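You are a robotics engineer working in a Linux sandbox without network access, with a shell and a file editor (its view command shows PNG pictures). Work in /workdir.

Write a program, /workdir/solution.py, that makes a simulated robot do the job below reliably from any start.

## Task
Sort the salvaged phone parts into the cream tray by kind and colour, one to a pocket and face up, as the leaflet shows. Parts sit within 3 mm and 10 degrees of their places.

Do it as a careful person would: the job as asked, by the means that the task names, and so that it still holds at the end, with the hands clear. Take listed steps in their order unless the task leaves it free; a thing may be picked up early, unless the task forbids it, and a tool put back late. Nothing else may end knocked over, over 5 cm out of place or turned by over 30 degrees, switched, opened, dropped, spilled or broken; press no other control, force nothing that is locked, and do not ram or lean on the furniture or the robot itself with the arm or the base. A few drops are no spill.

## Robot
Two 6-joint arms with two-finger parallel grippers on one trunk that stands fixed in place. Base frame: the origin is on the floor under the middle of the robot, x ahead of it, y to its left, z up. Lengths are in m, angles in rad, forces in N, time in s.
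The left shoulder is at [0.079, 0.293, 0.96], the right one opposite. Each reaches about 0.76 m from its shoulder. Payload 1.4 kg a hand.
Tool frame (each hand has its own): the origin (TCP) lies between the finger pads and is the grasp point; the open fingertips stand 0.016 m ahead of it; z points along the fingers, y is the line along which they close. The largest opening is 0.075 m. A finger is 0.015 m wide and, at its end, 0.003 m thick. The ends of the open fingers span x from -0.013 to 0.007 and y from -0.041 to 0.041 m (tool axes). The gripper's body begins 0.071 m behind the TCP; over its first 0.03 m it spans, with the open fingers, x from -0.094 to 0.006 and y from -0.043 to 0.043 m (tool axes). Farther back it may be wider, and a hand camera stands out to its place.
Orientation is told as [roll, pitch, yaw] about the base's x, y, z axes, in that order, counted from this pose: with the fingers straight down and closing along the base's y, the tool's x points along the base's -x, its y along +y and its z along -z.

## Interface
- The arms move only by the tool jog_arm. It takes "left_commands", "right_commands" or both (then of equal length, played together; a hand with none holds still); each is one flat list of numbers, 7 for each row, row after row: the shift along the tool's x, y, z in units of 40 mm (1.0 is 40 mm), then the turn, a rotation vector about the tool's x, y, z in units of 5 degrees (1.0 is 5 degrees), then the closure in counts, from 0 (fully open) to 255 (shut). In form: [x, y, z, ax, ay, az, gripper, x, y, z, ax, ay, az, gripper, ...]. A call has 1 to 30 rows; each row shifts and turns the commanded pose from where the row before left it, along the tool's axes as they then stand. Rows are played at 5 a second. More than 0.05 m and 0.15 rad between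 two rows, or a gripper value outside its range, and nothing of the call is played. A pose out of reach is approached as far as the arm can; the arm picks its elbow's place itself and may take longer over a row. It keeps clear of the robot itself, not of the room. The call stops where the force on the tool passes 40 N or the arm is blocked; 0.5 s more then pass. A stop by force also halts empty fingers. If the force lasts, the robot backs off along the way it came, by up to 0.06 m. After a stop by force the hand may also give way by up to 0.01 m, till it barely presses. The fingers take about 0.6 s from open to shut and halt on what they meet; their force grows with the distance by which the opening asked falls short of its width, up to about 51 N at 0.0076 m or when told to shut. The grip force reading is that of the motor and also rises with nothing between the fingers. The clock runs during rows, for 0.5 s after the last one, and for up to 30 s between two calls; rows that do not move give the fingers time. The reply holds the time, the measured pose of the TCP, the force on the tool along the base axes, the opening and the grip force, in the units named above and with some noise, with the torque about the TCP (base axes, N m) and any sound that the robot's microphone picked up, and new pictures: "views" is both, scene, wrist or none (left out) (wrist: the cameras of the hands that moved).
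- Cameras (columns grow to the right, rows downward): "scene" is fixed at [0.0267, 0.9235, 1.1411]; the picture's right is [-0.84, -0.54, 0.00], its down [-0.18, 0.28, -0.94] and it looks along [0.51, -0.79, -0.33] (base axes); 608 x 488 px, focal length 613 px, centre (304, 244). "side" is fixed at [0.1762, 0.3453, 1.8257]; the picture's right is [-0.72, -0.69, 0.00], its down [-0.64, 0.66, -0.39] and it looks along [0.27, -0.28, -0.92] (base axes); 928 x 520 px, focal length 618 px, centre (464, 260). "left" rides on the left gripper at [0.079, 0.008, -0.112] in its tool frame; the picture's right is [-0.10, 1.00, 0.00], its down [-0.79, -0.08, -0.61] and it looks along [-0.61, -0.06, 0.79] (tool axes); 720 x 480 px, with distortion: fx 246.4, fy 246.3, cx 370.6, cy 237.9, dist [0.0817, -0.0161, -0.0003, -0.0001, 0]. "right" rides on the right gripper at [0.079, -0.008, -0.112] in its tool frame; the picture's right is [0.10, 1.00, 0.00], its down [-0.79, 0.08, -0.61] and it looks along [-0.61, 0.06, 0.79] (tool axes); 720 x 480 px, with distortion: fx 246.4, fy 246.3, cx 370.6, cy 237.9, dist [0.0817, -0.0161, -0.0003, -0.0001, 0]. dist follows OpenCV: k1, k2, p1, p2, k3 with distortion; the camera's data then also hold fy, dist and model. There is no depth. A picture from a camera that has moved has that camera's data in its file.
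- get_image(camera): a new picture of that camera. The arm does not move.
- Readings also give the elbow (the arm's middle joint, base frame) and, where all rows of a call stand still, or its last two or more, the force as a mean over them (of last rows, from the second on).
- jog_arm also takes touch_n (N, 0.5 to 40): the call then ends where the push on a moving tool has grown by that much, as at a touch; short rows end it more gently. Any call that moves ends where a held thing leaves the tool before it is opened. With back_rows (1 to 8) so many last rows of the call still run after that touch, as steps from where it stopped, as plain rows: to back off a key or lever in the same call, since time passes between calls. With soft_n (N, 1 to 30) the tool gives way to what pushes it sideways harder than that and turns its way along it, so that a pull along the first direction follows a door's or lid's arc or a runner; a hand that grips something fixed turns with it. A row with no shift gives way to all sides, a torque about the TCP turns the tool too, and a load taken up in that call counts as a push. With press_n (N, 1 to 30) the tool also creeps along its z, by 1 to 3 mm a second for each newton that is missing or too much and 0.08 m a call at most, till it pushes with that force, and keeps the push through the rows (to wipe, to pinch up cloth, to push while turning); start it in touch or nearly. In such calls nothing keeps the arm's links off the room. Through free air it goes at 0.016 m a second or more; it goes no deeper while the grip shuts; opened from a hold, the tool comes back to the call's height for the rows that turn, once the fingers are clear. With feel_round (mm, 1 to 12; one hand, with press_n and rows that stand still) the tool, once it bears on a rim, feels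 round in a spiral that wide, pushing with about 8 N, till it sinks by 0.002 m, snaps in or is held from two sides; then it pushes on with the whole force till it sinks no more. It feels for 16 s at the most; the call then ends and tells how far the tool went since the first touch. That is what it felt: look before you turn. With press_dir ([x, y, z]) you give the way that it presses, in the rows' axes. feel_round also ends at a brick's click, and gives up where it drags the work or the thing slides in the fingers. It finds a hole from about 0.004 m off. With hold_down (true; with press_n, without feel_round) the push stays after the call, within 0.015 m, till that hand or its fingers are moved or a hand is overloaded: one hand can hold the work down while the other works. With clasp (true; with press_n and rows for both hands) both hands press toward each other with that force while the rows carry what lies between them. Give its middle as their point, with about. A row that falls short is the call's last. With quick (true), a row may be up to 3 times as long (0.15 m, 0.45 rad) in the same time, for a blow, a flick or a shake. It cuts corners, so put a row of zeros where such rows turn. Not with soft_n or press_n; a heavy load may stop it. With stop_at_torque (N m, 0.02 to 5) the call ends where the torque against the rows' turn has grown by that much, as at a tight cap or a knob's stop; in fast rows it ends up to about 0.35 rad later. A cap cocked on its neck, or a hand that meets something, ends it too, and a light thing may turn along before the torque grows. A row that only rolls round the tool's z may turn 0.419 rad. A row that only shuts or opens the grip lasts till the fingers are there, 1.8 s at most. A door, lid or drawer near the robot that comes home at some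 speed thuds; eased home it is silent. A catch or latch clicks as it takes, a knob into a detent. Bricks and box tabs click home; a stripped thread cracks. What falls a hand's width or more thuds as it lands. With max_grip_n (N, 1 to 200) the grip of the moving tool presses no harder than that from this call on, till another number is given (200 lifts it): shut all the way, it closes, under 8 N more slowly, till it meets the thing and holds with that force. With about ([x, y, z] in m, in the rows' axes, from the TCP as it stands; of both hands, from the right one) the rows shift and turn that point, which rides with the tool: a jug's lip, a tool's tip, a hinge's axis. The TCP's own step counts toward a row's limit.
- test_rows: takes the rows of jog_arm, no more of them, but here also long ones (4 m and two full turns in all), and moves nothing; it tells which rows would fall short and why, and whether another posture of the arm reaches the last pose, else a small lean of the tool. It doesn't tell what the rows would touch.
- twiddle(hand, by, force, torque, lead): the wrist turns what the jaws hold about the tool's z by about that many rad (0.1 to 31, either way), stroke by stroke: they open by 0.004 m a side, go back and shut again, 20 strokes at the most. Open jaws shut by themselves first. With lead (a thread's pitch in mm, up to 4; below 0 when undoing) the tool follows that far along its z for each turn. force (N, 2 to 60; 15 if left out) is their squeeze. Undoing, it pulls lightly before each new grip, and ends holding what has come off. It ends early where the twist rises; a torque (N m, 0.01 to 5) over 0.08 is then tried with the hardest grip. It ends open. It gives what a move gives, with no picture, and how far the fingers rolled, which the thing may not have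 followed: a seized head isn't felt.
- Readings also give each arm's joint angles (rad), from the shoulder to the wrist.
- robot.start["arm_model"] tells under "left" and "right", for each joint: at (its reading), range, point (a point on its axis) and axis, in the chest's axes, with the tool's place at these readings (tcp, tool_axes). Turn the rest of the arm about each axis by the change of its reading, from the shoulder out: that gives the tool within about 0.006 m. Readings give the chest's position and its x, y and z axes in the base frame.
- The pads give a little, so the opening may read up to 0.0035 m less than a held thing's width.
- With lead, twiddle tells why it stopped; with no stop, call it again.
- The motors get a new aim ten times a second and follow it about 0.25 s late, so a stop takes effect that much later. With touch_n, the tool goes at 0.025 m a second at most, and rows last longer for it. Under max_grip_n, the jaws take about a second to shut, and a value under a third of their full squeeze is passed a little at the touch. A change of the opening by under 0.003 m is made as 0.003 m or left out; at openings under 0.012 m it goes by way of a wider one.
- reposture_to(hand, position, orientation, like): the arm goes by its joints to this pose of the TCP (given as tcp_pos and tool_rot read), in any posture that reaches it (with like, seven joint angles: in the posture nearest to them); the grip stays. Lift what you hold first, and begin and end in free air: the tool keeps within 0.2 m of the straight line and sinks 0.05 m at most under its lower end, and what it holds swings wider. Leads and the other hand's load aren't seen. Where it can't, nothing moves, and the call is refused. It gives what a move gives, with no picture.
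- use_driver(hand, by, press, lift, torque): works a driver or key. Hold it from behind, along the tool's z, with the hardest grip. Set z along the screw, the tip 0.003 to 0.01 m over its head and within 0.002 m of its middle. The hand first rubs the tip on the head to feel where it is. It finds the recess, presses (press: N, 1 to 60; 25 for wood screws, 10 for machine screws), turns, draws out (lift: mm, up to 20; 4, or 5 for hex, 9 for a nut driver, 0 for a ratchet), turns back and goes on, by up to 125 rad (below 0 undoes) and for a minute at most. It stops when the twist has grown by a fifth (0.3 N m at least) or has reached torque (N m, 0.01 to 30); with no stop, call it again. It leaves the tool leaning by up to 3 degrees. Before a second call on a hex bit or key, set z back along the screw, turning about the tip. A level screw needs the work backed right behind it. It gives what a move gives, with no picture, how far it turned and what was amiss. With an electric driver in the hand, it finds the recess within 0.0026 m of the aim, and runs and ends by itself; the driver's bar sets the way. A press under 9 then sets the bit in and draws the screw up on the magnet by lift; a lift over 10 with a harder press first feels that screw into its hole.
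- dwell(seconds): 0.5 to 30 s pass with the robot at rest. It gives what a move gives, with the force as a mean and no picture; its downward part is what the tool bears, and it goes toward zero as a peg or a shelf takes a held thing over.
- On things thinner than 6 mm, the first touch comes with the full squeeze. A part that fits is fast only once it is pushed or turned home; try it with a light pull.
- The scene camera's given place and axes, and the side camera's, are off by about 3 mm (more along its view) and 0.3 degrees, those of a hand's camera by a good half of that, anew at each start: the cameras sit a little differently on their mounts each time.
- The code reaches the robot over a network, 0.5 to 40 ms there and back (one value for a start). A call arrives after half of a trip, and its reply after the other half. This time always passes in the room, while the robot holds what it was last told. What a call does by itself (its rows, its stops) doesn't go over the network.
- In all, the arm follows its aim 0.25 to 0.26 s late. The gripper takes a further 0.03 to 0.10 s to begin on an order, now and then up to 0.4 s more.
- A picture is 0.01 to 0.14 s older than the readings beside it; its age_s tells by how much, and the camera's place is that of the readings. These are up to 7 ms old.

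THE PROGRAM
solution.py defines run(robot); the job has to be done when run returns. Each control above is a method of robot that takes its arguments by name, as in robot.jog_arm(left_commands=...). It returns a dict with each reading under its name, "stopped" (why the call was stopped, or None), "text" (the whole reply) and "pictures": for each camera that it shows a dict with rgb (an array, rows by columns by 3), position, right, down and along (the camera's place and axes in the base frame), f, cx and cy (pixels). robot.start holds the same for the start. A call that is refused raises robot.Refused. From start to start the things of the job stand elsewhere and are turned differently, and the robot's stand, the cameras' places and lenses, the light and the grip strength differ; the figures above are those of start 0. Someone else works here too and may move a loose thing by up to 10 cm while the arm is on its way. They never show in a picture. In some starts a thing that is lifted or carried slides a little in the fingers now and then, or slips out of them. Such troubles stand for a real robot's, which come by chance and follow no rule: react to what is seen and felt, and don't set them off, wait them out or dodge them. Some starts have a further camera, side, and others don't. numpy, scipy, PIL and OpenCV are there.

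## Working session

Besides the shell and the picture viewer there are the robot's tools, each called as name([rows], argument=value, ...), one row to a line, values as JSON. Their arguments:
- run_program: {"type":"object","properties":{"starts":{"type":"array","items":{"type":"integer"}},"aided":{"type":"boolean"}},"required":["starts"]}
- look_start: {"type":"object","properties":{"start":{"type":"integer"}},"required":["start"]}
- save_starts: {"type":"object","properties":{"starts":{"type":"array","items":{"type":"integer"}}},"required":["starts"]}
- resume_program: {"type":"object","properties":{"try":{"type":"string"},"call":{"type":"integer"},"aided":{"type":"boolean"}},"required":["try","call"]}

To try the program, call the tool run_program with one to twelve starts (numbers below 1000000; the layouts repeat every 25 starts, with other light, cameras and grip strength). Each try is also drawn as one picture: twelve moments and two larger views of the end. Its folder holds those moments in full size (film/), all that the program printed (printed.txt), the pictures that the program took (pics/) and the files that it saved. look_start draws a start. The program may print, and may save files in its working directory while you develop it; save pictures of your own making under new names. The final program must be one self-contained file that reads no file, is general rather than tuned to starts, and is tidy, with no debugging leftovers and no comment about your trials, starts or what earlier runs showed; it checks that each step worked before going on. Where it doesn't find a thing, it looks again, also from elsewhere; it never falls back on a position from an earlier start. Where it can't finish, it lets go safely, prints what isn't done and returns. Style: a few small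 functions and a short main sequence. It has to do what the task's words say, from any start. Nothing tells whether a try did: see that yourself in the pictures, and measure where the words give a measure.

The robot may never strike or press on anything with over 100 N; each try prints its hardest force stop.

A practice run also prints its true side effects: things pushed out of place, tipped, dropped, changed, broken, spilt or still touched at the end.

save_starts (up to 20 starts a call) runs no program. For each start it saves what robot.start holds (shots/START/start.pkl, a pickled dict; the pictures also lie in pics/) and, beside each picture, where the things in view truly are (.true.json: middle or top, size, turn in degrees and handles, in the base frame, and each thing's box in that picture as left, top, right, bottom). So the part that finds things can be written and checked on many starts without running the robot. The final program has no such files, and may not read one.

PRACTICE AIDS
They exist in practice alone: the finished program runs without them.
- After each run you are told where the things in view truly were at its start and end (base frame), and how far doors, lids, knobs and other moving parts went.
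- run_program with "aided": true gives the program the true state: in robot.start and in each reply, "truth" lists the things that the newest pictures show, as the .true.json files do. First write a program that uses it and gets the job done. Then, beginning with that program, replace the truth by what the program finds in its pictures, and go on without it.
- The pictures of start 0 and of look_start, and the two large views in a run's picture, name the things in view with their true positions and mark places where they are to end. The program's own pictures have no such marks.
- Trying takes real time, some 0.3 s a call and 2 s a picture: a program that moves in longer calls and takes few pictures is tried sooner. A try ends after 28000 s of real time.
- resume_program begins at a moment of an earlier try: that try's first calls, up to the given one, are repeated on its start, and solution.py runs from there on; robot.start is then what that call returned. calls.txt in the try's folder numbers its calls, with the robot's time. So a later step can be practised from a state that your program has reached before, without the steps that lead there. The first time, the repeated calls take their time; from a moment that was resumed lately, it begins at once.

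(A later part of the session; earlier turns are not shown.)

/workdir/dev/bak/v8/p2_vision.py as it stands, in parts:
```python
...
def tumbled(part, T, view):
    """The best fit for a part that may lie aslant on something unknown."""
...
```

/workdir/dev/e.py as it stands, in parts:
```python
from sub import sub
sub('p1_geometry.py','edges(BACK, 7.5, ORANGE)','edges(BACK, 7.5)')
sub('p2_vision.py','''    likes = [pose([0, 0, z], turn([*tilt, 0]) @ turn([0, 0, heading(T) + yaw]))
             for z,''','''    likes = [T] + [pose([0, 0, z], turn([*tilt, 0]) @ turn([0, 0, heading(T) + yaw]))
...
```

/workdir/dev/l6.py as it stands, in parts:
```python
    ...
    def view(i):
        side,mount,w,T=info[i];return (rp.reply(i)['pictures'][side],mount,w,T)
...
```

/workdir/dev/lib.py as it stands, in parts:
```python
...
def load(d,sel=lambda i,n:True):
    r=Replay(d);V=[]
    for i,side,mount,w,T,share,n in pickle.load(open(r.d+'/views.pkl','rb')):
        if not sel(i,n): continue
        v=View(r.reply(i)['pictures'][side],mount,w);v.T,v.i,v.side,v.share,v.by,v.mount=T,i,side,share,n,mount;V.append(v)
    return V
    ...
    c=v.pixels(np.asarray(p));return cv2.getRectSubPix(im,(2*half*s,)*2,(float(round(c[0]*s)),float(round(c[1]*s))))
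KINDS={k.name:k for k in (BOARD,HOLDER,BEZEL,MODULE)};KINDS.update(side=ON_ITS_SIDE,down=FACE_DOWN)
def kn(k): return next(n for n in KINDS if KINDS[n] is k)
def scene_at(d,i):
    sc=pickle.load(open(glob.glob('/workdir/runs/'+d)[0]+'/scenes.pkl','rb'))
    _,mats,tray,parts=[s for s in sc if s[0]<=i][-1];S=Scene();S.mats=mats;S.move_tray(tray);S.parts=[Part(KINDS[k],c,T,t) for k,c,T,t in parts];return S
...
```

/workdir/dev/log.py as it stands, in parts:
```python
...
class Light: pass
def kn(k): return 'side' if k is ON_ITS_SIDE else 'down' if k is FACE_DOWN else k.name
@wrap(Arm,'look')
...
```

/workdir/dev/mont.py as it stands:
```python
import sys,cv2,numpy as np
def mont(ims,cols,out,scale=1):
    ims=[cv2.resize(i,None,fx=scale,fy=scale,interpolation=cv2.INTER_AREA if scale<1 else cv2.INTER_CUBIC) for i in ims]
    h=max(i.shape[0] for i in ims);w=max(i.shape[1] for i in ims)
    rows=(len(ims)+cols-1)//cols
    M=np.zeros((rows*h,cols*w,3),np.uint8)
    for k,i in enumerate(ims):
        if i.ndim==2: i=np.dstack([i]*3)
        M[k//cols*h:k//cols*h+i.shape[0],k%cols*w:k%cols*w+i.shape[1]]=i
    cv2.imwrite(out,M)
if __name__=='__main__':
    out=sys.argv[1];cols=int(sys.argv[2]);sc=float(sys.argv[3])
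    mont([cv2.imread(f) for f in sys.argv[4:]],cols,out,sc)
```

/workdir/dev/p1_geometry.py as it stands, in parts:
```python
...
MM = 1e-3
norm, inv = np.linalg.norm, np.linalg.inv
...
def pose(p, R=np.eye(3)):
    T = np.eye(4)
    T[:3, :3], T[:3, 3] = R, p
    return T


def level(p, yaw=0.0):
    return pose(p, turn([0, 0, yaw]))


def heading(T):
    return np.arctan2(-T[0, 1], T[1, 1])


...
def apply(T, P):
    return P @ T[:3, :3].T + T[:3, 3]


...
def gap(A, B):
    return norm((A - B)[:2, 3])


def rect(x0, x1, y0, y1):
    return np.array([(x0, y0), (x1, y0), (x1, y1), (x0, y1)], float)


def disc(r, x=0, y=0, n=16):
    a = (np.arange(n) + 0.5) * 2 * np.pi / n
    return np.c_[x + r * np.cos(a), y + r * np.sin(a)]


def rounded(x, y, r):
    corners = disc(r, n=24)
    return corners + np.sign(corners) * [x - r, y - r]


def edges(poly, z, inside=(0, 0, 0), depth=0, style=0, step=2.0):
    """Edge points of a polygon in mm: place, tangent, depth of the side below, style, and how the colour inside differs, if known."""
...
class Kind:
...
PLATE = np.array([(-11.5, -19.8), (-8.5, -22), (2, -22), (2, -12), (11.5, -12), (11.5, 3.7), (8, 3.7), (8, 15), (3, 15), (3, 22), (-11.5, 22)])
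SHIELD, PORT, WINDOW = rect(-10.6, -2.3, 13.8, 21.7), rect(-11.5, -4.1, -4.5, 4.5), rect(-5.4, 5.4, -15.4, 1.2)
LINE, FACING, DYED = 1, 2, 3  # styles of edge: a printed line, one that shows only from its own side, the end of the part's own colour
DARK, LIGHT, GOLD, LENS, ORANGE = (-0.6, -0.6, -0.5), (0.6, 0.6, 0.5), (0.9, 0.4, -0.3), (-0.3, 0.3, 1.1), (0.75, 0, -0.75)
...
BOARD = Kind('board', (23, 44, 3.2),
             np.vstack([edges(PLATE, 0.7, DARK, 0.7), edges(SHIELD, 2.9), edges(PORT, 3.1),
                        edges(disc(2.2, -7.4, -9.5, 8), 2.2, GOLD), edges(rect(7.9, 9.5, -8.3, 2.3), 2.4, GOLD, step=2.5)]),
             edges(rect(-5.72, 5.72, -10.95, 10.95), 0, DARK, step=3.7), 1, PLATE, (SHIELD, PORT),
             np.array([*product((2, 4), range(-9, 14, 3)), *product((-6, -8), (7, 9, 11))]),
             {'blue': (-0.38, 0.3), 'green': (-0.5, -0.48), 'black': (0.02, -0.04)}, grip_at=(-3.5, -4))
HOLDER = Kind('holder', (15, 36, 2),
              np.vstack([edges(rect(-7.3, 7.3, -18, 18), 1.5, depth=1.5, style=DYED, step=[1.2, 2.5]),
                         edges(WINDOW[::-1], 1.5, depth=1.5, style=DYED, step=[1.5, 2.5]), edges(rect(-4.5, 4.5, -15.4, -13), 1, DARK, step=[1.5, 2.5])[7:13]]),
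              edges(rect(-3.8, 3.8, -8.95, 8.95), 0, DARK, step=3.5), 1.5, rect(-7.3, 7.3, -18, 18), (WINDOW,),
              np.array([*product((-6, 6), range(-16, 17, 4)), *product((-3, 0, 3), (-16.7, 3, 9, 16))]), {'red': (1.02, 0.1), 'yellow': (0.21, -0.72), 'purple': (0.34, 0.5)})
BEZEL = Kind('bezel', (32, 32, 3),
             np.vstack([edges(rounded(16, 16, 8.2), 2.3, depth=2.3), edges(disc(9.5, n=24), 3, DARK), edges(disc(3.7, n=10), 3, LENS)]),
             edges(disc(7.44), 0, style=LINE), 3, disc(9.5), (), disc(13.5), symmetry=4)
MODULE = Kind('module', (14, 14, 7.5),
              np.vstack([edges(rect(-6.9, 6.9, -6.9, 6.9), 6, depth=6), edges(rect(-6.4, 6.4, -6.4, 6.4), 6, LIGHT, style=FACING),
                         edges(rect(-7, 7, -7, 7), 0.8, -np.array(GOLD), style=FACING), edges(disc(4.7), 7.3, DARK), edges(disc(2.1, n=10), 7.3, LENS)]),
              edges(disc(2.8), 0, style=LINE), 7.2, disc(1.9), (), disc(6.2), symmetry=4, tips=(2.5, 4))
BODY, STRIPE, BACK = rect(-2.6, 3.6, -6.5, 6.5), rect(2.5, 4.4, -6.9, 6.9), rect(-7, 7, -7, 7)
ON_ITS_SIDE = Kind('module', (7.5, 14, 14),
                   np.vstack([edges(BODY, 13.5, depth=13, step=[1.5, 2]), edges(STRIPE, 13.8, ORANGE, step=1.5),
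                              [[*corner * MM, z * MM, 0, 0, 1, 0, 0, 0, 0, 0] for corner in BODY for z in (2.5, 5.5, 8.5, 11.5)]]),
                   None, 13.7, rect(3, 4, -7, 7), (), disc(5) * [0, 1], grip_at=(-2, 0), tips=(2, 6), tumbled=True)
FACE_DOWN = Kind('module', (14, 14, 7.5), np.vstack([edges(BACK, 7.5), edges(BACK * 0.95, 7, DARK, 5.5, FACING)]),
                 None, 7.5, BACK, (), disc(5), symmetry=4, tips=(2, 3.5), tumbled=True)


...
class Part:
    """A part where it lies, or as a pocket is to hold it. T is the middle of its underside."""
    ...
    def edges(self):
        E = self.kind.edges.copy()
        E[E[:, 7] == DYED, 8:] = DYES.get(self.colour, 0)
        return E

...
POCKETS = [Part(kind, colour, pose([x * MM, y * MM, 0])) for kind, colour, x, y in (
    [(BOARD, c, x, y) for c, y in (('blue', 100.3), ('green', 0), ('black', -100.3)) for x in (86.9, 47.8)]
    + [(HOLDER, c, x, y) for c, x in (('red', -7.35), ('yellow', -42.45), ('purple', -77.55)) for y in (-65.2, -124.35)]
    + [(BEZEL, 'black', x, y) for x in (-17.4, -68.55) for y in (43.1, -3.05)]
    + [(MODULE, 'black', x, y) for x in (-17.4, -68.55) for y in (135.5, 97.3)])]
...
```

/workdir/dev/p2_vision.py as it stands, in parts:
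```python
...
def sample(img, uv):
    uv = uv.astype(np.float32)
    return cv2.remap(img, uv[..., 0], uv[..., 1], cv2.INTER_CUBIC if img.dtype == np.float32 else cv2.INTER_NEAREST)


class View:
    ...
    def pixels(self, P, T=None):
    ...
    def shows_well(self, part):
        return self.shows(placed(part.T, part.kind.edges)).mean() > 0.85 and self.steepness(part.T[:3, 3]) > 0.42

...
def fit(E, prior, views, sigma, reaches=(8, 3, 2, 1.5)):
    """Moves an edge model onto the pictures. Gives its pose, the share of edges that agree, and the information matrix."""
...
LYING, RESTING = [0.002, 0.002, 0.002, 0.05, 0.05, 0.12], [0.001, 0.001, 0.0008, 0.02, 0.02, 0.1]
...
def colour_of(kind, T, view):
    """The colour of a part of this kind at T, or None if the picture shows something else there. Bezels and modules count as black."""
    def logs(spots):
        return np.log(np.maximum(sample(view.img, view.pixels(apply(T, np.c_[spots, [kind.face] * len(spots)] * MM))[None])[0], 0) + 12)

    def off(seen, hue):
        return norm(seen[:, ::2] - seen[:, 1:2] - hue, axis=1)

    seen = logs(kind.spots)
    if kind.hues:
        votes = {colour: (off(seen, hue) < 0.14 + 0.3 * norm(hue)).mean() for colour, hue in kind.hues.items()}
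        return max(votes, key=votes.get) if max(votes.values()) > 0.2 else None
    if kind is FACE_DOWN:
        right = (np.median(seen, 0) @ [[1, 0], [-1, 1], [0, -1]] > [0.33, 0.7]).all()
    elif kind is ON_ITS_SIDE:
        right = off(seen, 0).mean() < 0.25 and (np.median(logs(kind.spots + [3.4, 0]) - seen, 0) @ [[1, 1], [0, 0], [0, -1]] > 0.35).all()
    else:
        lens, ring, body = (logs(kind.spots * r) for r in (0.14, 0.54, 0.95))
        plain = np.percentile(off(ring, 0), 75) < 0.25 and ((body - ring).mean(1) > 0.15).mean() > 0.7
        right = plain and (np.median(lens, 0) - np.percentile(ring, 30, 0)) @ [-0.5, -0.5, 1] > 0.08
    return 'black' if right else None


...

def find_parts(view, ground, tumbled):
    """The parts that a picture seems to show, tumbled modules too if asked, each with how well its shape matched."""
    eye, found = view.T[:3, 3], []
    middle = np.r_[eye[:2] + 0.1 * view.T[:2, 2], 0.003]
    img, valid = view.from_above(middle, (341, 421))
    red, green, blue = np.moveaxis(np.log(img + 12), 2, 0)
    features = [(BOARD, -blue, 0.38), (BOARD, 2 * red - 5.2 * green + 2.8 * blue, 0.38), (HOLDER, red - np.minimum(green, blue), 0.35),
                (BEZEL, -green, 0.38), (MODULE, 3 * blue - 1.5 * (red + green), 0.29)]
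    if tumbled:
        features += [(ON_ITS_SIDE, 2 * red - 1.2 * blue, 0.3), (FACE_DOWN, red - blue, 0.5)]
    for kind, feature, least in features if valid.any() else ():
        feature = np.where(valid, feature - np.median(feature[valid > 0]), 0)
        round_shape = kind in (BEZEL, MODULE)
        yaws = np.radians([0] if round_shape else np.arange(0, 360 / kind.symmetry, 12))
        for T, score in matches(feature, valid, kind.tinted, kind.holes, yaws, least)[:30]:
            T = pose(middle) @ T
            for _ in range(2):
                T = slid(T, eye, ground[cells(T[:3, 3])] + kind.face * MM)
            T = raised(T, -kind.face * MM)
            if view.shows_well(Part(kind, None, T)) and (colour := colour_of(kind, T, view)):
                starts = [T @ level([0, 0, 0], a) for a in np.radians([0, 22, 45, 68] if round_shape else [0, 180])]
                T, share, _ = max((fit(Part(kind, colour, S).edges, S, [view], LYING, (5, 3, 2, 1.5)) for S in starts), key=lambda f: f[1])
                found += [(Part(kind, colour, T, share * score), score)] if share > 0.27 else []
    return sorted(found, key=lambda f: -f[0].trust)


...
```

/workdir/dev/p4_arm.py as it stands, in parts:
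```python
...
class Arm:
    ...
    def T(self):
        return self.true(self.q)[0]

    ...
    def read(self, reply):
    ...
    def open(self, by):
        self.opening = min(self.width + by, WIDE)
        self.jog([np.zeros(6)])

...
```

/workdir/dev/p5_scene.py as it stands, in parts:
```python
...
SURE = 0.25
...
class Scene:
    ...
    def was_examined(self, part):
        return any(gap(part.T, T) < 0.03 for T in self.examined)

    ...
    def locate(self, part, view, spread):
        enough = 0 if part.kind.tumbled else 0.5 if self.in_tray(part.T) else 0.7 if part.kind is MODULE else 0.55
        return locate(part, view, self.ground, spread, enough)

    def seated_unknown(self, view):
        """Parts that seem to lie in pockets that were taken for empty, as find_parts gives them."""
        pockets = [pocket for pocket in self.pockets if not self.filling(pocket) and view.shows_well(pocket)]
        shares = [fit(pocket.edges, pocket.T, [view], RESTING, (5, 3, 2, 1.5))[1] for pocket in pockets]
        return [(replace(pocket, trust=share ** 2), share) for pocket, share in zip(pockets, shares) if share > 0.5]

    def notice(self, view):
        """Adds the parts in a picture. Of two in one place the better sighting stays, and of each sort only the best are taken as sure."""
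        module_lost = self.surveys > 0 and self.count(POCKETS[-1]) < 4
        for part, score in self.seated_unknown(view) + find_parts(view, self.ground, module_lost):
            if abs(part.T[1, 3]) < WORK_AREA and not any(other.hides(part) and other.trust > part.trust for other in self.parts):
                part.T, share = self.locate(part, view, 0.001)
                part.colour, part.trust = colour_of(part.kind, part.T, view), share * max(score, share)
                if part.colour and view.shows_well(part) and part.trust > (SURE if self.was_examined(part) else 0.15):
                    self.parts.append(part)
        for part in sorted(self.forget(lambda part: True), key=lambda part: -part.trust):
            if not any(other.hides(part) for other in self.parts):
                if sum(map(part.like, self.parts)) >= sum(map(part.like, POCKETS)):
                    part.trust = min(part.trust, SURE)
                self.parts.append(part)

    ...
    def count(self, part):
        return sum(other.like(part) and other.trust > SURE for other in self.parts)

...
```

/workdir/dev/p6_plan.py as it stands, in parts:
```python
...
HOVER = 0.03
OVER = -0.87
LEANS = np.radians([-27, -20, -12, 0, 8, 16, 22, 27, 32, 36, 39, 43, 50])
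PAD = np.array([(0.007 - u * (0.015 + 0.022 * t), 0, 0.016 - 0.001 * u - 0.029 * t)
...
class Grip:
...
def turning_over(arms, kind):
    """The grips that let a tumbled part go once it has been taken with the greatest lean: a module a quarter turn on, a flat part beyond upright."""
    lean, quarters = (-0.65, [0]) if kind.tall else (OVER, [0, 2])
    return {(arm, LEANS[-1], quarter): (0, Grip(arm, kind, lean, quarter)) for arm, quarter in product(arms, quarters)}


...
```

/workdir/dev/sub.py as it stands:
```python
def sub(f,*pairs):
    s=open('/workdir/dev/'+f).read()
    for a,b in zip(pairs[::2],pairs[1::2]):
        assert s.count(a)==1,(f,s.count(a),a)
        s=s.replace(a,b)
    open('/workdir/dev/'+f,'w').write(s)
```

View /workdir/dev/m1.png

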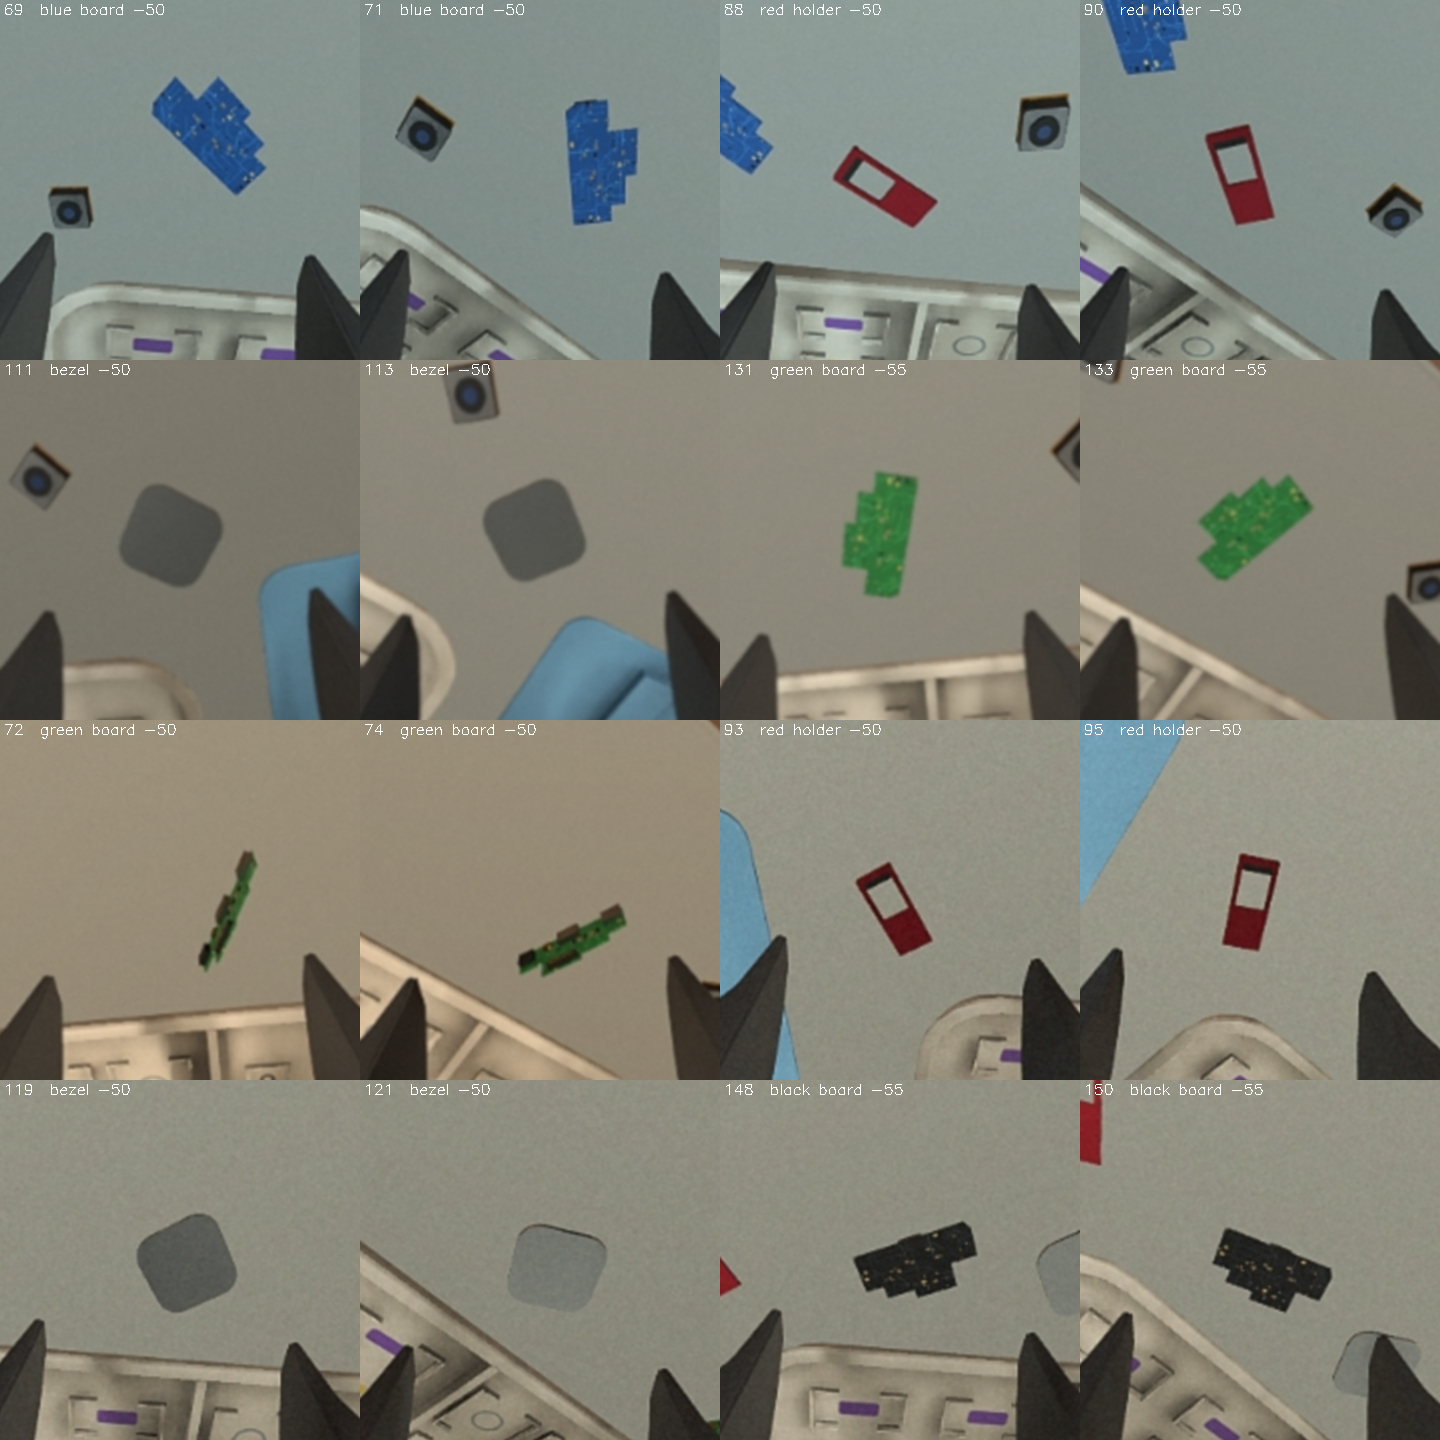

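```bash
cd /workdir/dev; mkdir -p bak/v10; cp p[0-9]_*.py log.py bak/v10/; cat > ed.py <<'EOF'
from sub import sub
sub('p1_geometry.py',
"""FACE_DOWN = Kind('module', (14, 14, 7.5), np.vstack([edges(BACK, 7.5), edges(BACK * 0.95, 7, DARK, 5.5, FACING)]),
                 None, 7.5, BACK, (), disc(5), symmetry=4, tips=(2, 3.5), tumbled=True)
""",
"""MODULE_BACK = Kind('module', (14, 14, 7.5), np.vstack([edges(BASE, 7.5), edges(BASE * 0.95, 7, DARK, 5.5, FACING)]),
                   None, 7.5, BASE, (), disc(5), symmetry=4, tips=(2, 3.5), tumbled=True)
BOARD_BACK = replace(BOARD, edges=edges(PLATE[::-1] * [1, -1], 3.1, DARK, 0.7), face=3.1, tinted=PLATE * [1, -1], holes=(),
                     spots=BOARD.spots * [1, -1], grip_at=(-3.5, 4), tumbled=True)
BEZEL_BACK = replace(BEZEL, edges=edges(FRAME, 3, depth=2.3), tinted=FRAME, tumbled=True)
HOLDER_BACK = replace(HOLDER, tumbled=True)
""",
"BODY, STRIPE, BACK =","BODY, STRIPE, BASE =",
"edges(rounded(16, 16, 8.2), 2.3, depth=2.3)","edges(FRAME, 2.3, depth=2.3)",
"SHIELD, PORT, WINDOW = rect(-10.6, -2.3, 13.8, 21.7), rect(-11.5, -4.1, -4.5, 4.5), rect(-5.4, 5.4, -15.4, 1.2)\n",
"SHIELD, PORT = rect(-10.6, -2.3, 13.8, 21.7), rect(-11.5, -4.1, -4.5, 4.5)\nWINDOW, RECESS, FRAME = rect(-5.4, 5.4, -15.4, 1.2), rect(-5.4, 5.4, 3.3, 15.6), rounded(16, 16, 8.2)\n")
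sub('p2_vision.py',
"    if kind is FACE_DOWN:\n","    if kind is BEZEL_BACK:\n        right = np.vstack([logs(kind.spots * r) for r in (0.2, 0.55, 0.9)]).std(0).max() < 0.08 and off(seen, 0).mean() < 0.3\n    elif kind is MODULE_BACK:\n",
'''def find_parts(view, ground, tumbled):
    """The parts that a picture seems to show, tumbled modules too if asked, each with how well its shape matched."""''',
'''def find_parts(view, ground, lost):
    """The parts that a picture seems to show, each with how well its shape matched. The kinds named as lost may also lie tumbled."""''',
"""    features = [(BOARD, -blue, 0.38), (BOARD, 2 * red - 5.2 * green + 2.8 * blue, 0.38), (HOLDER, red - np.minimum(green, blue), 0.35),
                (BEZEL, -green, 0.38), (MODULE, 3 * blue - 1.5 * (red + green), 0.29)]
    if tumbled:
        features += [(ON_ITS_SIDE, 2 * red - 1.2 * blue, 0.3), (FACE_DOWN, red - blue, 0.5)]
    for kind, feature, least in features if valid.any() else ():
""",
"""    features = [*product((BOARD, BOARD_BACK), (-blue, 2 * red - 5.2 * green + 2.8 * blue), [0.38]),
                (HOLDER, red - np.minimum(green, blue), 0.35),
                (BEZEL, -green, 0.38), *product([BEZEL_BACK], (-2 * green, 4 * (blue - red), red - blue), [0.55]),
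                (MODULE, 3 * blue - 1.5 * (red + green), 0.29), (ON_ITS_SIDE, 2 * red - 1.2 * blue, 0.3), (MODULE_BACK, red - blue, 0.5)]
    for kind, feature, least in features:
        if not valid.any() or kind.tumbled and kind.name not in lost:
            continue
""")
sub('p5_scene.py',
"""        module_lost = self.surveys > 0 and self.count(POCKETS[-1]) < 4
        for part, score in self.seated_unknown(view) + find_parts(view, self.ground, module_lost):
""",
"""        lost = {pocket.kind.name for pocket in POCKETS if self.surveys and self.count(pocket) < sum(map(pocket.like, POCKETS))}
        for part, score in self.seated_unknown(view) + find_parts(view, self.ground, lost):
""")
sub('p6_plan.py',
"OVER = -0.87\n","",
'''    """The grips that let a tumbled part go once it has been taken with the greatest lean: a module a quarter turn on, a flat part beyond upright."""
    lean, quarters = (-0.65, [0]) if kind.tall else (OVER, [0, 2])
    return {(arm, LEANS[-1], quarter): (0, Grip(arm, kind, lean, quarter)) for arm, quarter in product(arms, quarters)}
''',
'''    """The grips that let a tumbled part go once it has been taken with the greatest lean: a module a quarter turn on, a flat part beyond upright."""
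    return {(arm, LEANS[-1], 0): (0, Grip(arm, kind, -0.65 if kind.tall else -0.92, 0)) for arm in arms}
''')
sub('log.py',"def kn(k): return 'side' if k is ON_ITS_SIDE else 'down' if k is FACE_DOWN else k.name",
"def kn(k): return 'side' if k is ON_ITS_SIDE else 'down' if k is MODULE_BACK else k.name+'_back'*k.tumbled")
sub('lib.py',"down=FACE_DOWN)","down=MODULE_BACK,board_back=BOARD_BACK,holder_back=HOLDER_BACK,bezel_back=BEZEL_BACK)")
EOF
python ed.py; grep -n "FACE_DOWN\|BACK\b" p*.py | cut -c1-120
cat > q4.py <<'EOF'
from lib import *
# what the harness's closer looks show, with all tumbled kinds searched
for d in sys.argv[1:]:
    d=os.path.basename(glob.glob('../runs/'+d)[0])
    for l in open('../runs/'+d+'/notes.txt'):
        if 'MESS' in l and 'hand' in l:
            i=int(l.split()[0]);p=np.array(l.split('[')[1].split(']')[0].split(),float)[:3]*MM
            if p[2]>0: continue
            print('==',d,l.split('[')[0],p*1e3)
            S0=scene_at(d,i)
            for v in load(d,lambda k,n:i<=k<i+8)[:3]:
                t=time.time();out=[]
                for part,score in find_parts(v,S0.ground,{'board','bezel'}):
                    if gap(part.T,pose(p))<.05 or part.kind.tumbled:
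                        part.T,share=S0.locate(part,v,.001);c=colour_of(part.kind,part.T,v)
                        out.append(f'{kn(part.kind)} {c} {(part.T[:2,3]*1e3).round().tolist()} y{np.degrees(heading(part.T)):.0f} sc{score:.2f} sh{share:.2f}')
                print('  ',v.i,round(time.time()-t,1),*out,sep='\n      ')
EOF
python q4.py 032_start75 032_start82
```

```text
p1_geometry.py:153:MODULE_BACK = Kind('module', (14, 14, 7.5), np.vstack([edges(BASE, 7.5), edges(BASE * 0.95, 7, DARK, 
p1_geometry.py:155:BOARD_BACK = replace(BOARD, edges=edges(PLATE[::-1] * [1, -1], 3.1, DARK, 0.7), face=3.1, tinted=PLAT
p1_geometry.py:157:BEZEL_BACK = replace(BEZEL, edges=edges(FRAME, 3, depth=2.3), tinted=FRAME, tumbled=True)
p1_geometry.py:158:HOLDER_BACK = replace(HOLDER, tumbled=True)
p2_vision.py:162:    if kind is BEZEL_BACK:
p2_vision.py:164:    elif kind is MODULE_BACK:
p2_vision.py:224:    features = [*product((BOARD, BOARD_BACK), (-blue, 2 * red - 5.2 * green + 2.8 * blue), [0.38]),
p2_vision.py:226:                (BEZEL, -green, 0.38), *product([BEZEL_BACK], (-2 * green, 4 * (blue - red), red - blue
p2_vision.py:227:                (MODULE, 3 * blue - 1.5 * (red + green), 0.29), (ON_ITS_SIDE, 2 * red - 1.2 * blue, 0.3
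== 032_start75 66 MESS blue board -50  [-153.9 -119.4   -7. ]
  
      69
      3.8
      module black [-140.0, -160.0] y98 sc0.82 sh0.94
      board_back black [-87.0, 56.0] y-86 sc0.41 sh0.52
  
      71
      4.9
      module black [-140.0, -160.0] y7 sc0.86 sh0.92
      board_back black [-88.0, -49.0] y-87 sc0.49 sh0.47
      board_back blue [-24.0, -261.0] y2 sc0.56 sh0.34
      board_back black [-52.0, -44.0] y-90 sc0.41 sh0.44
      board_back black [-78.0, 7.0] y-88 sc0.39 sh0.46
      board_back black [-89.0, -42.0] y-89 sc0.40 sh0.44
  
      73
      2.7
      module black [-140.0, -160.0] y8 sc0.79 sh0.90
== 032_start75 87 MESS red holder -50  [-153.9  -45.9   -7. ]
  
      88
      3.3
      board_back blue [-174.0, -109.0] y142 sc0.78 sh0.96
      module black [-181.0, -4.0] y11 sc0.82 sh0.86
      holder red [-149.0, -51.0] y-31 sc0.71 sh0.91
      board_back black [-90.0, -45.0] y-90 sc0.46 sh0.48
      holder red [-140.0, -34.0] y150 sc0.66 sh0.35
      board_back black [-146.0, -49.0] y-30 sc0.48 sh0.41
      board_back black [-146.0, -49.0] y-30 sc0.48 sh0.41
      board_back None [-157.0, -53.0] y150 sc0.48 sh0.42
      board_back black [-39.0, -44.0] y-90 sc0.43 sh0.42
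      board_back None [-157.0, -53.0] y150 sc0.47 sh0.42
      board_back black [-73.0, -44.0] y-90 sc0.38 sh0.41
      board_back blue [-94.0, -259.0] y-86 sc0.43 sh0.28
  
      90
      5.4
      module black [-181.0, -4.0] y101 sc0.82 sh0.82
      holder red [-150.0, -51.0] y-30 sc0.70 sh0.93
      board_back black [-88.0, 55.0] y-85 sc0.55 sh0.58
      board_back black [-279.0, 117.0] y90 sc0.57 sh0.40
      holder red [-140.0, -34.0] y-30 sc0.66 sh0.29
      board_back black [-75.0, 59.0] y-90 sc0.48 sh0.49
      board_back black [-74.0, 69.0] y90 sc0.45 sh0.52
      board_back black [-145.0, -51.0] y-30 sc0.47 sh0.45
      board_back black [-145.0, -51.0] y-30 sc0.47 sh0.45
      board_back black [-26.0, 10.0] y-90 sc0.43 sh0.41
      board_back black [-270.0, 128.0] y-174 sc0.52 sh0.35
      board_back black [-89.0, -37.0] y94 sc0.43 sh0.35
      board_back black [-284.0, 117.0] y90 sc0.45 sh0.35
      board_back black [-269.0, 118.0] y-175 sc0.53 sh0.31
      board_back black [-270.0, 128.0] y-174 sc0.44 sh0.34
      board_back black [-269.0, 118.0] y-175 sc0.43 sh0.31
  
      92
      4.6
      module black [-181.0, -4.0] y11 sc0.83 sh0.98
      holder red [-150.0, -51.0] y-30 sc0.70 sh0.95
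      board_back blue [-174.0, -109.0] y142 sc0.66 sh0.96
      holder red [-140.0, -35.0] y150 sc0.65 sh0.36
      board_back black [-145.0, -49.0] y-30 sc0.47 sh0.41
      board_back black [-156.0, -52.0] y150 sc0.46 sh0.42
      board_back black [-156.0, -52.0] y150 sc0.44 sh0.42
      board_back black [-145.0, -49.0] y-30 sc0.45 sh0.41
      board_back black [-100.0, 57.0] y1 sc0.40 sh0.39
== 032_start75 109 MESS bezel -50  [-156.4  171.3   -7. ]
  
      111
      3.4
      bezel_back black [-158.0, 168.0] y-122 sc0.83 sh0.95
      bezel_back black [-158.0, 168.0] y58 sc0.63 sh0.95
      board_back black [-88.0, -16.0] y77 sc0.39 sh0.49
      board_back blue [-121.0, 325.0] y-85 sc0.45 sh0.29
  
      113
      3.1
      bezel_back black [-158.0, 168.0] y58 sc0.85 sh0.98
      bezel_back black [-158.0, 168.0] y58 sc0.57 sh0.98
      board_back black [-270.0, 348.0] y90 sc0.58 sh0.44
      board_back black [-270.0, 348.0] y90 sc0.48 sh0.44
      board_back black [-20.0, 301.0] y41 sc0.41 sh0.40
      board_back black [-262.0, 358.0] y-172 sc0.43 sh0.31
      board_back blue [-32.0, 239.0] y-85 sc0.45 sh0.33
  
      115
      3.5
      board_back black [-89.0, 78.0] y-103 sc0.41 sh0.26
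      board_back black [-89.0, 92.0] y87 sc0.42 sh0.51
      board_back black [-318.0, 73.0] y146 sc0.59 sh0.34
      board_back black [-318.0, 72.0] y146 sc0.51 sh0.35
      board_back black [-299.0, 100.0] y146 sc0.50 sh0.33
      board_back black [-306.0, 91.0] y146 sc0.50 sh0.33
      board_back black [-286.0, 120.0] y146 sc0.51 sh0.32
      board_back black [-301.0, 98.0] y146 sc0.39 sh0.33
== 032_start75 130 MESS green board -55  [-159.9   66.7   -7. ]
  
      131
      3.9
      board_back green [-163.0, 58.0] y-105 sc0.74 sh0.93
      board_back blue [-174.0, -108.0] y142 sc0.79 sh0.83
      board_back black [-90.0, 60.0] y-90 sc0.45 sh0.46
      board green [-162.0, 58.0] y-105 sc0.57 sh0.38
      board_back black [-54.0, 61.0] y-90 sc0.42 sh0.38
      board_back blue [-113.0, 232.0] y-84 sc0.38 sh0.33
  
      133
      4.1
      board_back green [-163.0, 58.0] y-105 sc0.75 sh0.91
      board_back black [-273.0, 265.0] y91 sc0.59 sh0.48
      board_back black [-273.0, 265.0] y91 sc0.56 sh0.48
      board_back None [-156.0, -52.0] y150 sc0.46 sh0.44
      board_back None [-156.0, -52.0] y150 sc0.46 sh0.44
      board green [-162.0, 59.0] y-105 sc0.58 sh0.32
      board_back black [-145.0, -49.0] y-30 sc0.47 sh0.39
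      board_back black [-145.0, -49.0] y-30 sc0.47 sh0.39
  
      135
      3.5
      board_back green [-163.0, 58.0] y-105 sc0.74 sh0.88
      board_back black [-22.0, -31.0] y-57 sc0.62 sh0.46
      board_back black [-89.0, -13.0] y86 sc0.46 sh0.45
      board_back black [-243.0, 71.0] y180 sc0.55 sh0.33
      board_back black [-243.0, 71.0] y180 sc0.46 sh0.33
      board_back black [-71.0, -18.0] y90 sc0.40 sh0.38
== 032_start82 71 MESS green board -50  [-158.2   65.7   -7. ]
  
      72
      2.5
      bezel_back black [-158.0, 241.0] y-1 sc0.55 sh0.32
      board_back blue [-142.0, 257.0] y-91 sc0.43 sh0.35
  
      74
      2.1
  
      76
      3.2
      board_back None [-88.0, -27.0] y-91 sc0.38 sh0.48
      board_back black [-321.0, -17.0] y144 sc0.57 sh0.33
      board_back black [-243.0, 83.0] y180 sc0.49 sh0.35
      board_back black [-321.0, -18.0] y144 sc0.50 sh0.34
      board_back black [-289.0, 27.0] y144 sc0.48 sh0.33
      board_back black [-243.0, 83.0] y180 sc0.44 sh0.35
      board_back black [-300.0, 11.0] y144 sc0.38 sh0.33
== 032_start82 92 MESS red holder -50  [-151.9 -186.3   -7. ]
  
      93
      4.1
      holder red [-147.0, -188.0] y-56 sc0.72 sh0.95
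      holder red [-132.0, -177.0] y124 sc0.68 sh0.37
      board_back black [-96.0, -48.0] y-79 sc0.45 sh0.48
      board_back black [-143.0, -189.0] y-56 sc0.46 sh0.47
      board_back black [-143.0, -189.0] y-56 sc0.45 sh0.47
      board_back black [-154.0, -187.0] y124 sc0.44 sh0.44
      board_back black [-96.0, -41.0] y-86 sc0.41 sh0.36
      board_back black [-57.0, -144.0] y-11 sc0.38 sh0.28
  
      95
      3.4
      holder red [-148.0, -188.0] y-56 sc0.73 sh0.95
      holder red [-132.0, -177.0] y124 sc0.68 sh0.36
      board_back black [-143.0, -190.0] y-56 sc0.46 sh0.45
      board_back black [-154.0, -188.0] y124 sc0.46 sh0.44
      board_back black [-143.0, -190.0] y-56 sc0.44 sh0.45
      board_back black [-154.0, -188.0] y124 sc0.44 sh0.44
      board_back black [-16.0, -94.0] y-145 sc0.49 sh0.37
      board black [-154.0, -187.0] y124 sc0.53 sh0.23
      board black [-154.0, -187.0] y124 sc0.52 sh0.23
      board_back black [-248.0, -176.0] y-180 sc0.39 sh0.36
      board_back black [-53.0, -114.0] y174 sc0.38 sh0.31
  
      97
      2.7
      holder red [-142.0, -191.0] y-56 sc0.73 sh0.96
      holder red [-126.0, -181.0] y124 sc0.68 sh0.36
      board_back black [-137.0, -192.0] y-56 sc0.47 sh0.42
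      board_back None [-148.0, -190.0] y124 sc0.47 sh0.42
      board_back black [-137.0, -192.0] y-56 sc0.45 sh0.42
      board_back None [-148.0, -190.0] y124 sc0.45 sh0.42
      board_back black [-74.0, -270.0] y21 sc0.47 sh0.24
      board_back black [-73.0, -280.0] y-32 sc0.40 sh0.28
== 032_start82 115 MESS bezel -50  [-151.2  -46.7   -7. ]
  
      119
      2.2
      bezel_back black [-150.0, -44.0] y-148 sc0.83 sh0.98
      bezel_back black [-150.0, -44.0] y32 sc0.55 sh0.98
      board_back green [-150.0, 89.0] y63 sc0.71 sh0.36
  
      121
      2.5
      bezel_back black [-153.0, -41.0] y32 sc0.56 sh0.74
      bezel_back black [-153.0, -41.0] y-148 sc0.55 sh0.74
      board_back black [-94.0, 52.0] y-86 sc0.59 sh0.60
      board_back green [-162.0, 107.0] y-14 sc0.64 sh0.36
      board_back black [-80.0, 59.0] y-90 sc0.53 sh0.46
      bezel_back black [-243.0, 141.0] y7 sc0.62 sh0.29
      board_back black [-32.0, 11.0] y-91 sc0.45 sh0.45
      board_back black [-269.0, 129.0] y-173 sc0.58 sh0.34
      board_back black [-74.0, 10.0] y-88 sc0.40 sh0.40
      board_back black [-92.0, -35.0] y94 sc0.40 sh0.37
== 032_start82 145 MESS black board -55  [-150.1 -110.6   -7. ]
  
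      148
      3.9
      board_back black [-149.0, -104.0] y24 sc0.79 sh0.91
      board_back black [-149.0, -104.0] y24 sc0.68 sh0.91
      board_back green [-154.0, 91.0] y64 sc0.66 sh0.46
      board_back black [-91.0, 58.0] y-87 sc0.45 sh0.53
      board black [-148.0, -104.0] y25 sc0.62 sh0.31
      board_back black [-79.0, -268.0] y16 sc0.45 sh0.14
      board_back black [-79.0, -268.0] y16 sc0.41 sh0.14
  
      150
      3.3
      board_back black [-149.0, -104.0] y24 sc0.79 sh0.92
      board_back black [-149.0, -104.0] y24 sc0.68 sh0.92
      board_back black [-59.0, -43.0] y-90 sc0.42 sh0.50
      board black [-148.0, -103.0] y25 sc0.62 sh0.33
      board_back black [-246.0, -119.0] y-180 sc0.60 sh0.34
      board_back black [-92.0, -47.0] y-87 sc0.39 sh0.52
      board_back black [-152.0, -186.0] y124 sc0.46 sh0.42
      board_back black [-73.0, 10.0] y-90 sc0.45 sh0.41
      board_back black [-152.0, -186.0] y124 sc0.46 sh0.42
      board_back black [-55.0, 10.0] y-89 sc0.38 sh0.43
      board_back black [-138.0, -187.0] y-57 sc0.46 sh0.34
      board_back black [-138.0, -187.0] y-57 sc0.46 sh0.34
      board_back black [-11.0, -30.0] y-141 sc0.40 sh0.28
  
      152
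      4.6
      board_back black [-149.0, -104.0] y24 sc0.79 sh0.95
      board_back black [-149.0, -104.0] y24 sc0.68 sh0.95
      board black [-149.0, -104.0] y26 sc0.63 sh0.33
      board black [-149.0, -104.0] y26 sc0.53 sh0.33
      board_back black [-92.0, 57.0] y-87 sc0.41 sh0.42
      board_back black [-40.0, -43.0] y-90 sc0.41 sh0.42
      board_back black [-64.0, -43.0] y-90 sc0.42 sh0.39
      board_back black [-23.0, -46.0] y-171 sc0.40 sh0.24
      board_back black [-29.0, -43.0] y-90 sc0.44 sh0.39
```

```bash
cd /workdir/dev; cat > q5.py <<'EOF'
from lib import *
d='032_start75';T=level([-.174,-.109,-.007],np.radians(142))
for v in load(d,lambda k,n:k in (69,71,73,88,92,131)):
    S,sh,_=fit(BOARD_BACK.edges,T,[v],LYING,(12,5,3,2,1.5))
    s=np.log(sample(v.img,v.pixels(apply(S,np.c_[BOARD_BACK.spots,[3.1]*len(BOARD.spots)]*MM))[None])[0]+12)
    print(v.i,round(sh,2),np.median(s[:,::2]-s[:,1:2],0).round(2).tolist(),v.shows_well(Part(BOARD_BACK,None,S)),colour_of(BOARD_BACK,S,v))
# fronts
for d in ('032_start75','031_start78','031_start80','030_start85'):
    locs,_=pickle.load(open('../runs/'+d+'/locs.pkl','rb'));L=[l for l in locs if l[1] in('board','holder') and l[6]>.45];V={v.i:v for v in load(d,lambda i,n:i in {l[0] for l in L})}
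    H={}
    for l in L:
        v=V[l[0]];k=KINDS[l[1]];s=np.log(np.maximum(0,sample(v.img,v.pixels(apply(l[5],np.c_[k.spots,[k.face]*len(k.spots)]*MM))[None])[0])+12)
        H.setdefault(l[2],[]).append(np.median(s[:,::2]-s[:,1:2],0))
    print(d,{c:np.percentile(h,[0,50,100],axis=0).T.round(2).tolist() for c,h in H.items()})
EOF
python q5.py
```

```text
69 0.97 [-0.6899999976158142, 0.5] True None
71 0.92 [-0.6399999856948853, 0.49000000953674316] True blue
73 0.96 [-0.6600000262260437, 0.49000000953674316] True None
88 0.96 [-0.6200000047683716, 0.49000000953674316] True blue
92 0.96 [-0.5899999737739563, 0.4699999988079071] True blue
131 0.84 [-0.5, 0.41999998688697815] True blue
032_start75 {'blue': [[-0.57, -0.57, -0.57], [0.47, 0.47, 0.47]], 'red': [[0.89, 0.89, 0.89], [0.15, 0.15, 0.15]], 'green': [[-0.62, -0.62, -0.62], [-0.57, -0.57, -0.57]], 'purple': [[0.19, 0.19, 0.19], [0.51, 0.51, 0.51]], 'black': [[0.02, 0.02, 0.02], [-0.06, -0.06, -0.06]], 'yellow': [[0.09, 0.09, 0.09], [-0.55, -0.55, -0.55]]}
031_start78 {'blue': [[-0.57, -0.45, -0.3], [0.31, 0.4, 0.46]], 'green': [[-0.78, -0.63, -0.26], [-0.58, -0.53, -0.21]], 'black': [[-0.04, -0.03, 0.01], [-0.08, -0.04, -0.02]], 'red': [[0.68, 0.97, 1.16], [-0.02, 0.1, 0.14]], 'yellow': [[0.13, 0.14, 0.19], [-0.67, -0.6, -0.56]], 'purple': [[0.26, 0.3, 0.34], [0.47, 0.5, 0.54]]}
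031_start80 {'blue': [[-0.64, -0.52, -0.37], [0.4, 0.48, 0.51]], 'green': [[-0.79, -0.7, -0.36], [-0.52, -0.48, -0.22]], 'black': [[-0.06, -0.04, -0.01], [-0.01, 0.01, 0.03]], 'red': [[0.88, 0.98, 1.14], [0.11, 0.17, 0.21]], 'yellow': [[0.09, 0.13, 0.16], [-0.65, -0.56, -0.5]], 'purple': [[0.16, 0.28, 0.33], [0.49, 0.56, 0.63]]}
030_start85 {'blue': [[-0.56, -0.42, -0.3], [0.35, 0.42, 0.46]], 'green': [[-0.76, -0.64, -0.24], [-0.56, -0.52, -0.22]], 'black': [[-0.02, 0.02, 0.04], [-0.07, -0.04, 0.0]], 'red': [[0.99, 1.06, 1.21], [0.09, 0.12, 0.15]], 'yellow': [[0.15, 0.19, 0.22], [-0.7, -0.65, -0.57]], 'purple': [[0.27, 0.31, 0.38], [0.46, 0.51, 0.54]]}
```

```bash
cd /workdir/dev; cat > ed.py <<'EOF'
from sub import sub
sub('p2_vision.py',
"        votes = {colour: (off(seen, hue) < 0.14 + 0.3 * norm(hue)).mean() for colour, hue in kind.hues.items()}\n",
"        votes = {colour: (np.minimum(off(seen, hue), off(seen, np.multiply(hue, 1.4))) < 0.14 + 0.3 * norm(hue)).mean()\n                 for colour, hue in kind.hues.items()}\n",
"""    features = [*product((BOARD, BOARD_BACK), (-blue, 2 * red - 5.2 * green + 2.8 * blue), [0.38]),
                (HOLDER, red - np.minimum(green, blue), 0.35),
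                (BEZEL, -green, 0.38), *product([BEZEL_BACK], (-2 * green, 4 * (blue - red), red - blue), [0.55]),
                (MODULE, 3 * blue - 1.5 * (red + green), 0.29), (ON_ITS_SIDE, 2 * red - 1.2 * blue, 0.3), (MODULE_BACK, red - blue, 0.5)]
""",
"""    greenness = 5.2 * green - 2 * red - 2.8 * blue
    features = [(BOARD, -blue, 0.38), (BOARD, -greenness, 0.38), (BOARD_BACK, -blue, 0.5), (BOARD_BACK, -greenness, 0.5),
                (HOLDER, red - np.minimum(green, blue), 0.35),
                (BEZEL, -green, 0.38), (BEZEL_BACK, -2 * green, 0.5), (BEZEL_BACK, 4 * (blue - red), 0.5), (BEZEL_BACK, red - blue, 0.5),
                (MODULE, 3 * blue - 1.5 * (red + green), 0.29), (ON_ITS_SIDE, 2 * red - 1.2 * blue, 0.3), (MODULE_BACK, red - blue, 0.5)]
""".replace("    greenness = 5.2 * green - 2 * red - 2.8 * blue\n","    ungreen = 2 * red - 5.2 * green + 2.8 * blue\n").replace("-greenness","ungreen"))
sub('p5_scene.py',
"""                if part.colour and view.shows_well(part) and part.trust > (SURE if self.was_examined(part) else 0.15):
""",
"""                least = 0.42 if part.kind in (BOARD_BACK, BEZEL_BACK) else SURE if self.was_examined(part) else 0.15
                if part.colour and view.shows_well(part) and part.trust > least:
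""")
EOF
python ed.py; cat > q6.py <<'EOF'
from lib import *
# false tumbled sightings in surveys and checks of whole runs
for d in sys.argv[1:]:
    d=os.path.basename(glob.glob('../runs/'+d)[0]);txt=open('../runs/'+d+'/notes.txt').read()
    import re
    c=int(re.findall(r'^(\d+) CHECK',txt,re.M)[0]);S=scene_at(d,c);top=[]
    V=load(d,lambda k,n:10<k<60 and k%2 or c<=k<c+14)
    for v in V:
        for part,score in find_parts(v,S.ground,{'board','bezel'}):
            if part.kind.tumbled:
                part.T,share=S.locate(part,v,.001);col=colour_of(part.kind,part.T,v)
                if col and v.shows_well(part): top.append((round(float(share*max(share,score)),2),kn(part.kind),col,v.i,(part.T[:2,3]*1e3).round().tolist(),round(float(score),2),round(float(share),2)))
    print(d,len(V),*sorted(top)[::-1][:5],sep='\n  ',flush=True)
EOF
(python q6.py 031_start78 031_start83 030_start89 > o1.txt &  python q6.py 031_start80 030_start95 027_start68 > o2.txt; wait); cat o1.txt o2.txt
```

```text
031_start78
  6
  (0.34, 'board_back', 'black', 750, [38.0, -99.0], 0.51, 0.59)
  (0.31, 'board_back', 'blue', 740, [81.0, 103.0], 0.6, 0.52)
  (0.29, 'board_back', 'blue', 740, [46.0, 101.0], 0.56, 0.53)
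  (0.28, 'board_back', 'blue', 744, [46.0, 100.0], 0.55, 0.5)
  (0.28, 'board_back', 'blue', 738, [80.0, 102.0], 0.54, 0.51)
031_start83
  6
  (0.32, 'board_back', 'black', 711, [39.0, -96.0], 0.54, 0.57)
  (0.31, 'board_back', 'blue', 707, [82.0, 103.0], 0.58, 0.53)
  (0.3, 'board_back', 'blue', 707, [45.0, 103.0], 0.56, 0.53)
  (0.3, 'board_back', 'black', 715, [80.0, -99.0], 0.59, 0.5)
  (0.3, 'board_back', 'black', 705, [-87.0, -40.0], 0.51, 0.54)
030_start89
  7
  (0.34, 'board_back', 'green', 702, [50.0, 0.0], 0.56, 0.58)
  (0.31, 'board_back', 'blue', 698, [49.0, 101.0], 0.59, 0.53)
  (0.31, 'board_back', 'blue', 696, [82.0, 100.0], 0.59, 0.53)
  (0.31, 'board_back', 'black', 691, [83.0, -100.0], 0.57, 0.54)
  (0.28, 'board_back', 'blue', 702, [45.0, 98.0], 0.58, 0.48)
031_start80
  7
  (0.38, 'board_back', 'blue', 729, [43.0, 93.0], 0.53, 0.62)
  (0.33, 'board_back', 'blue', 720, [46.0, 101.0], 0.59, 0.56)
  (0.32, 'board_back', 'green', 724, [46.0, 1.0], 0.56, 0.57)
  (0.31, 'board_back', 'blue', 718, [43.0, 103.0], 0.59, 0.52)
  (0.3, 'board_back', 'blue', 720, [86.0, 100.0], 0.59, 0.51)
030_start95
  6
  (0.32, 'board_back', 'blue', 875, [41.0, 102.0], 0.6, 0.53)
  (0.31, 'board_back', 'blue', 877, [80.0, 102.0], 0.59, 0.53)
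  (0.29, 'board_back', 'blue', 877, [46.0, 101.0], 0.55, 0.53)
  (0.29, 'board_back', 'black', 870, [34.0, -100.0], 0.55, 0.52)
  (0.28, 'board_back', 'green', 881, [39.0, 1.0], 0.54, 0.52)
027_start68
  7
  (0.39, 'board_back', 'green', 623, [85.0, 0.0], 0.56, 0.63)
  (0.39, 'board_back', 'blue', 623, [46.0, 100.0], 0.65, 0.6)
  (0.38, 'board_back', 'black', 627, [85.0, -100.0], 0.58, 0.62)
  (0.35, 'board_back', 'blue', 623, [85.0, 101.0], 0.61, 0.58)
  (0.32, 'board_back', 'blue', 627, [85.0, 102.0], 0.57, 0.56)
```

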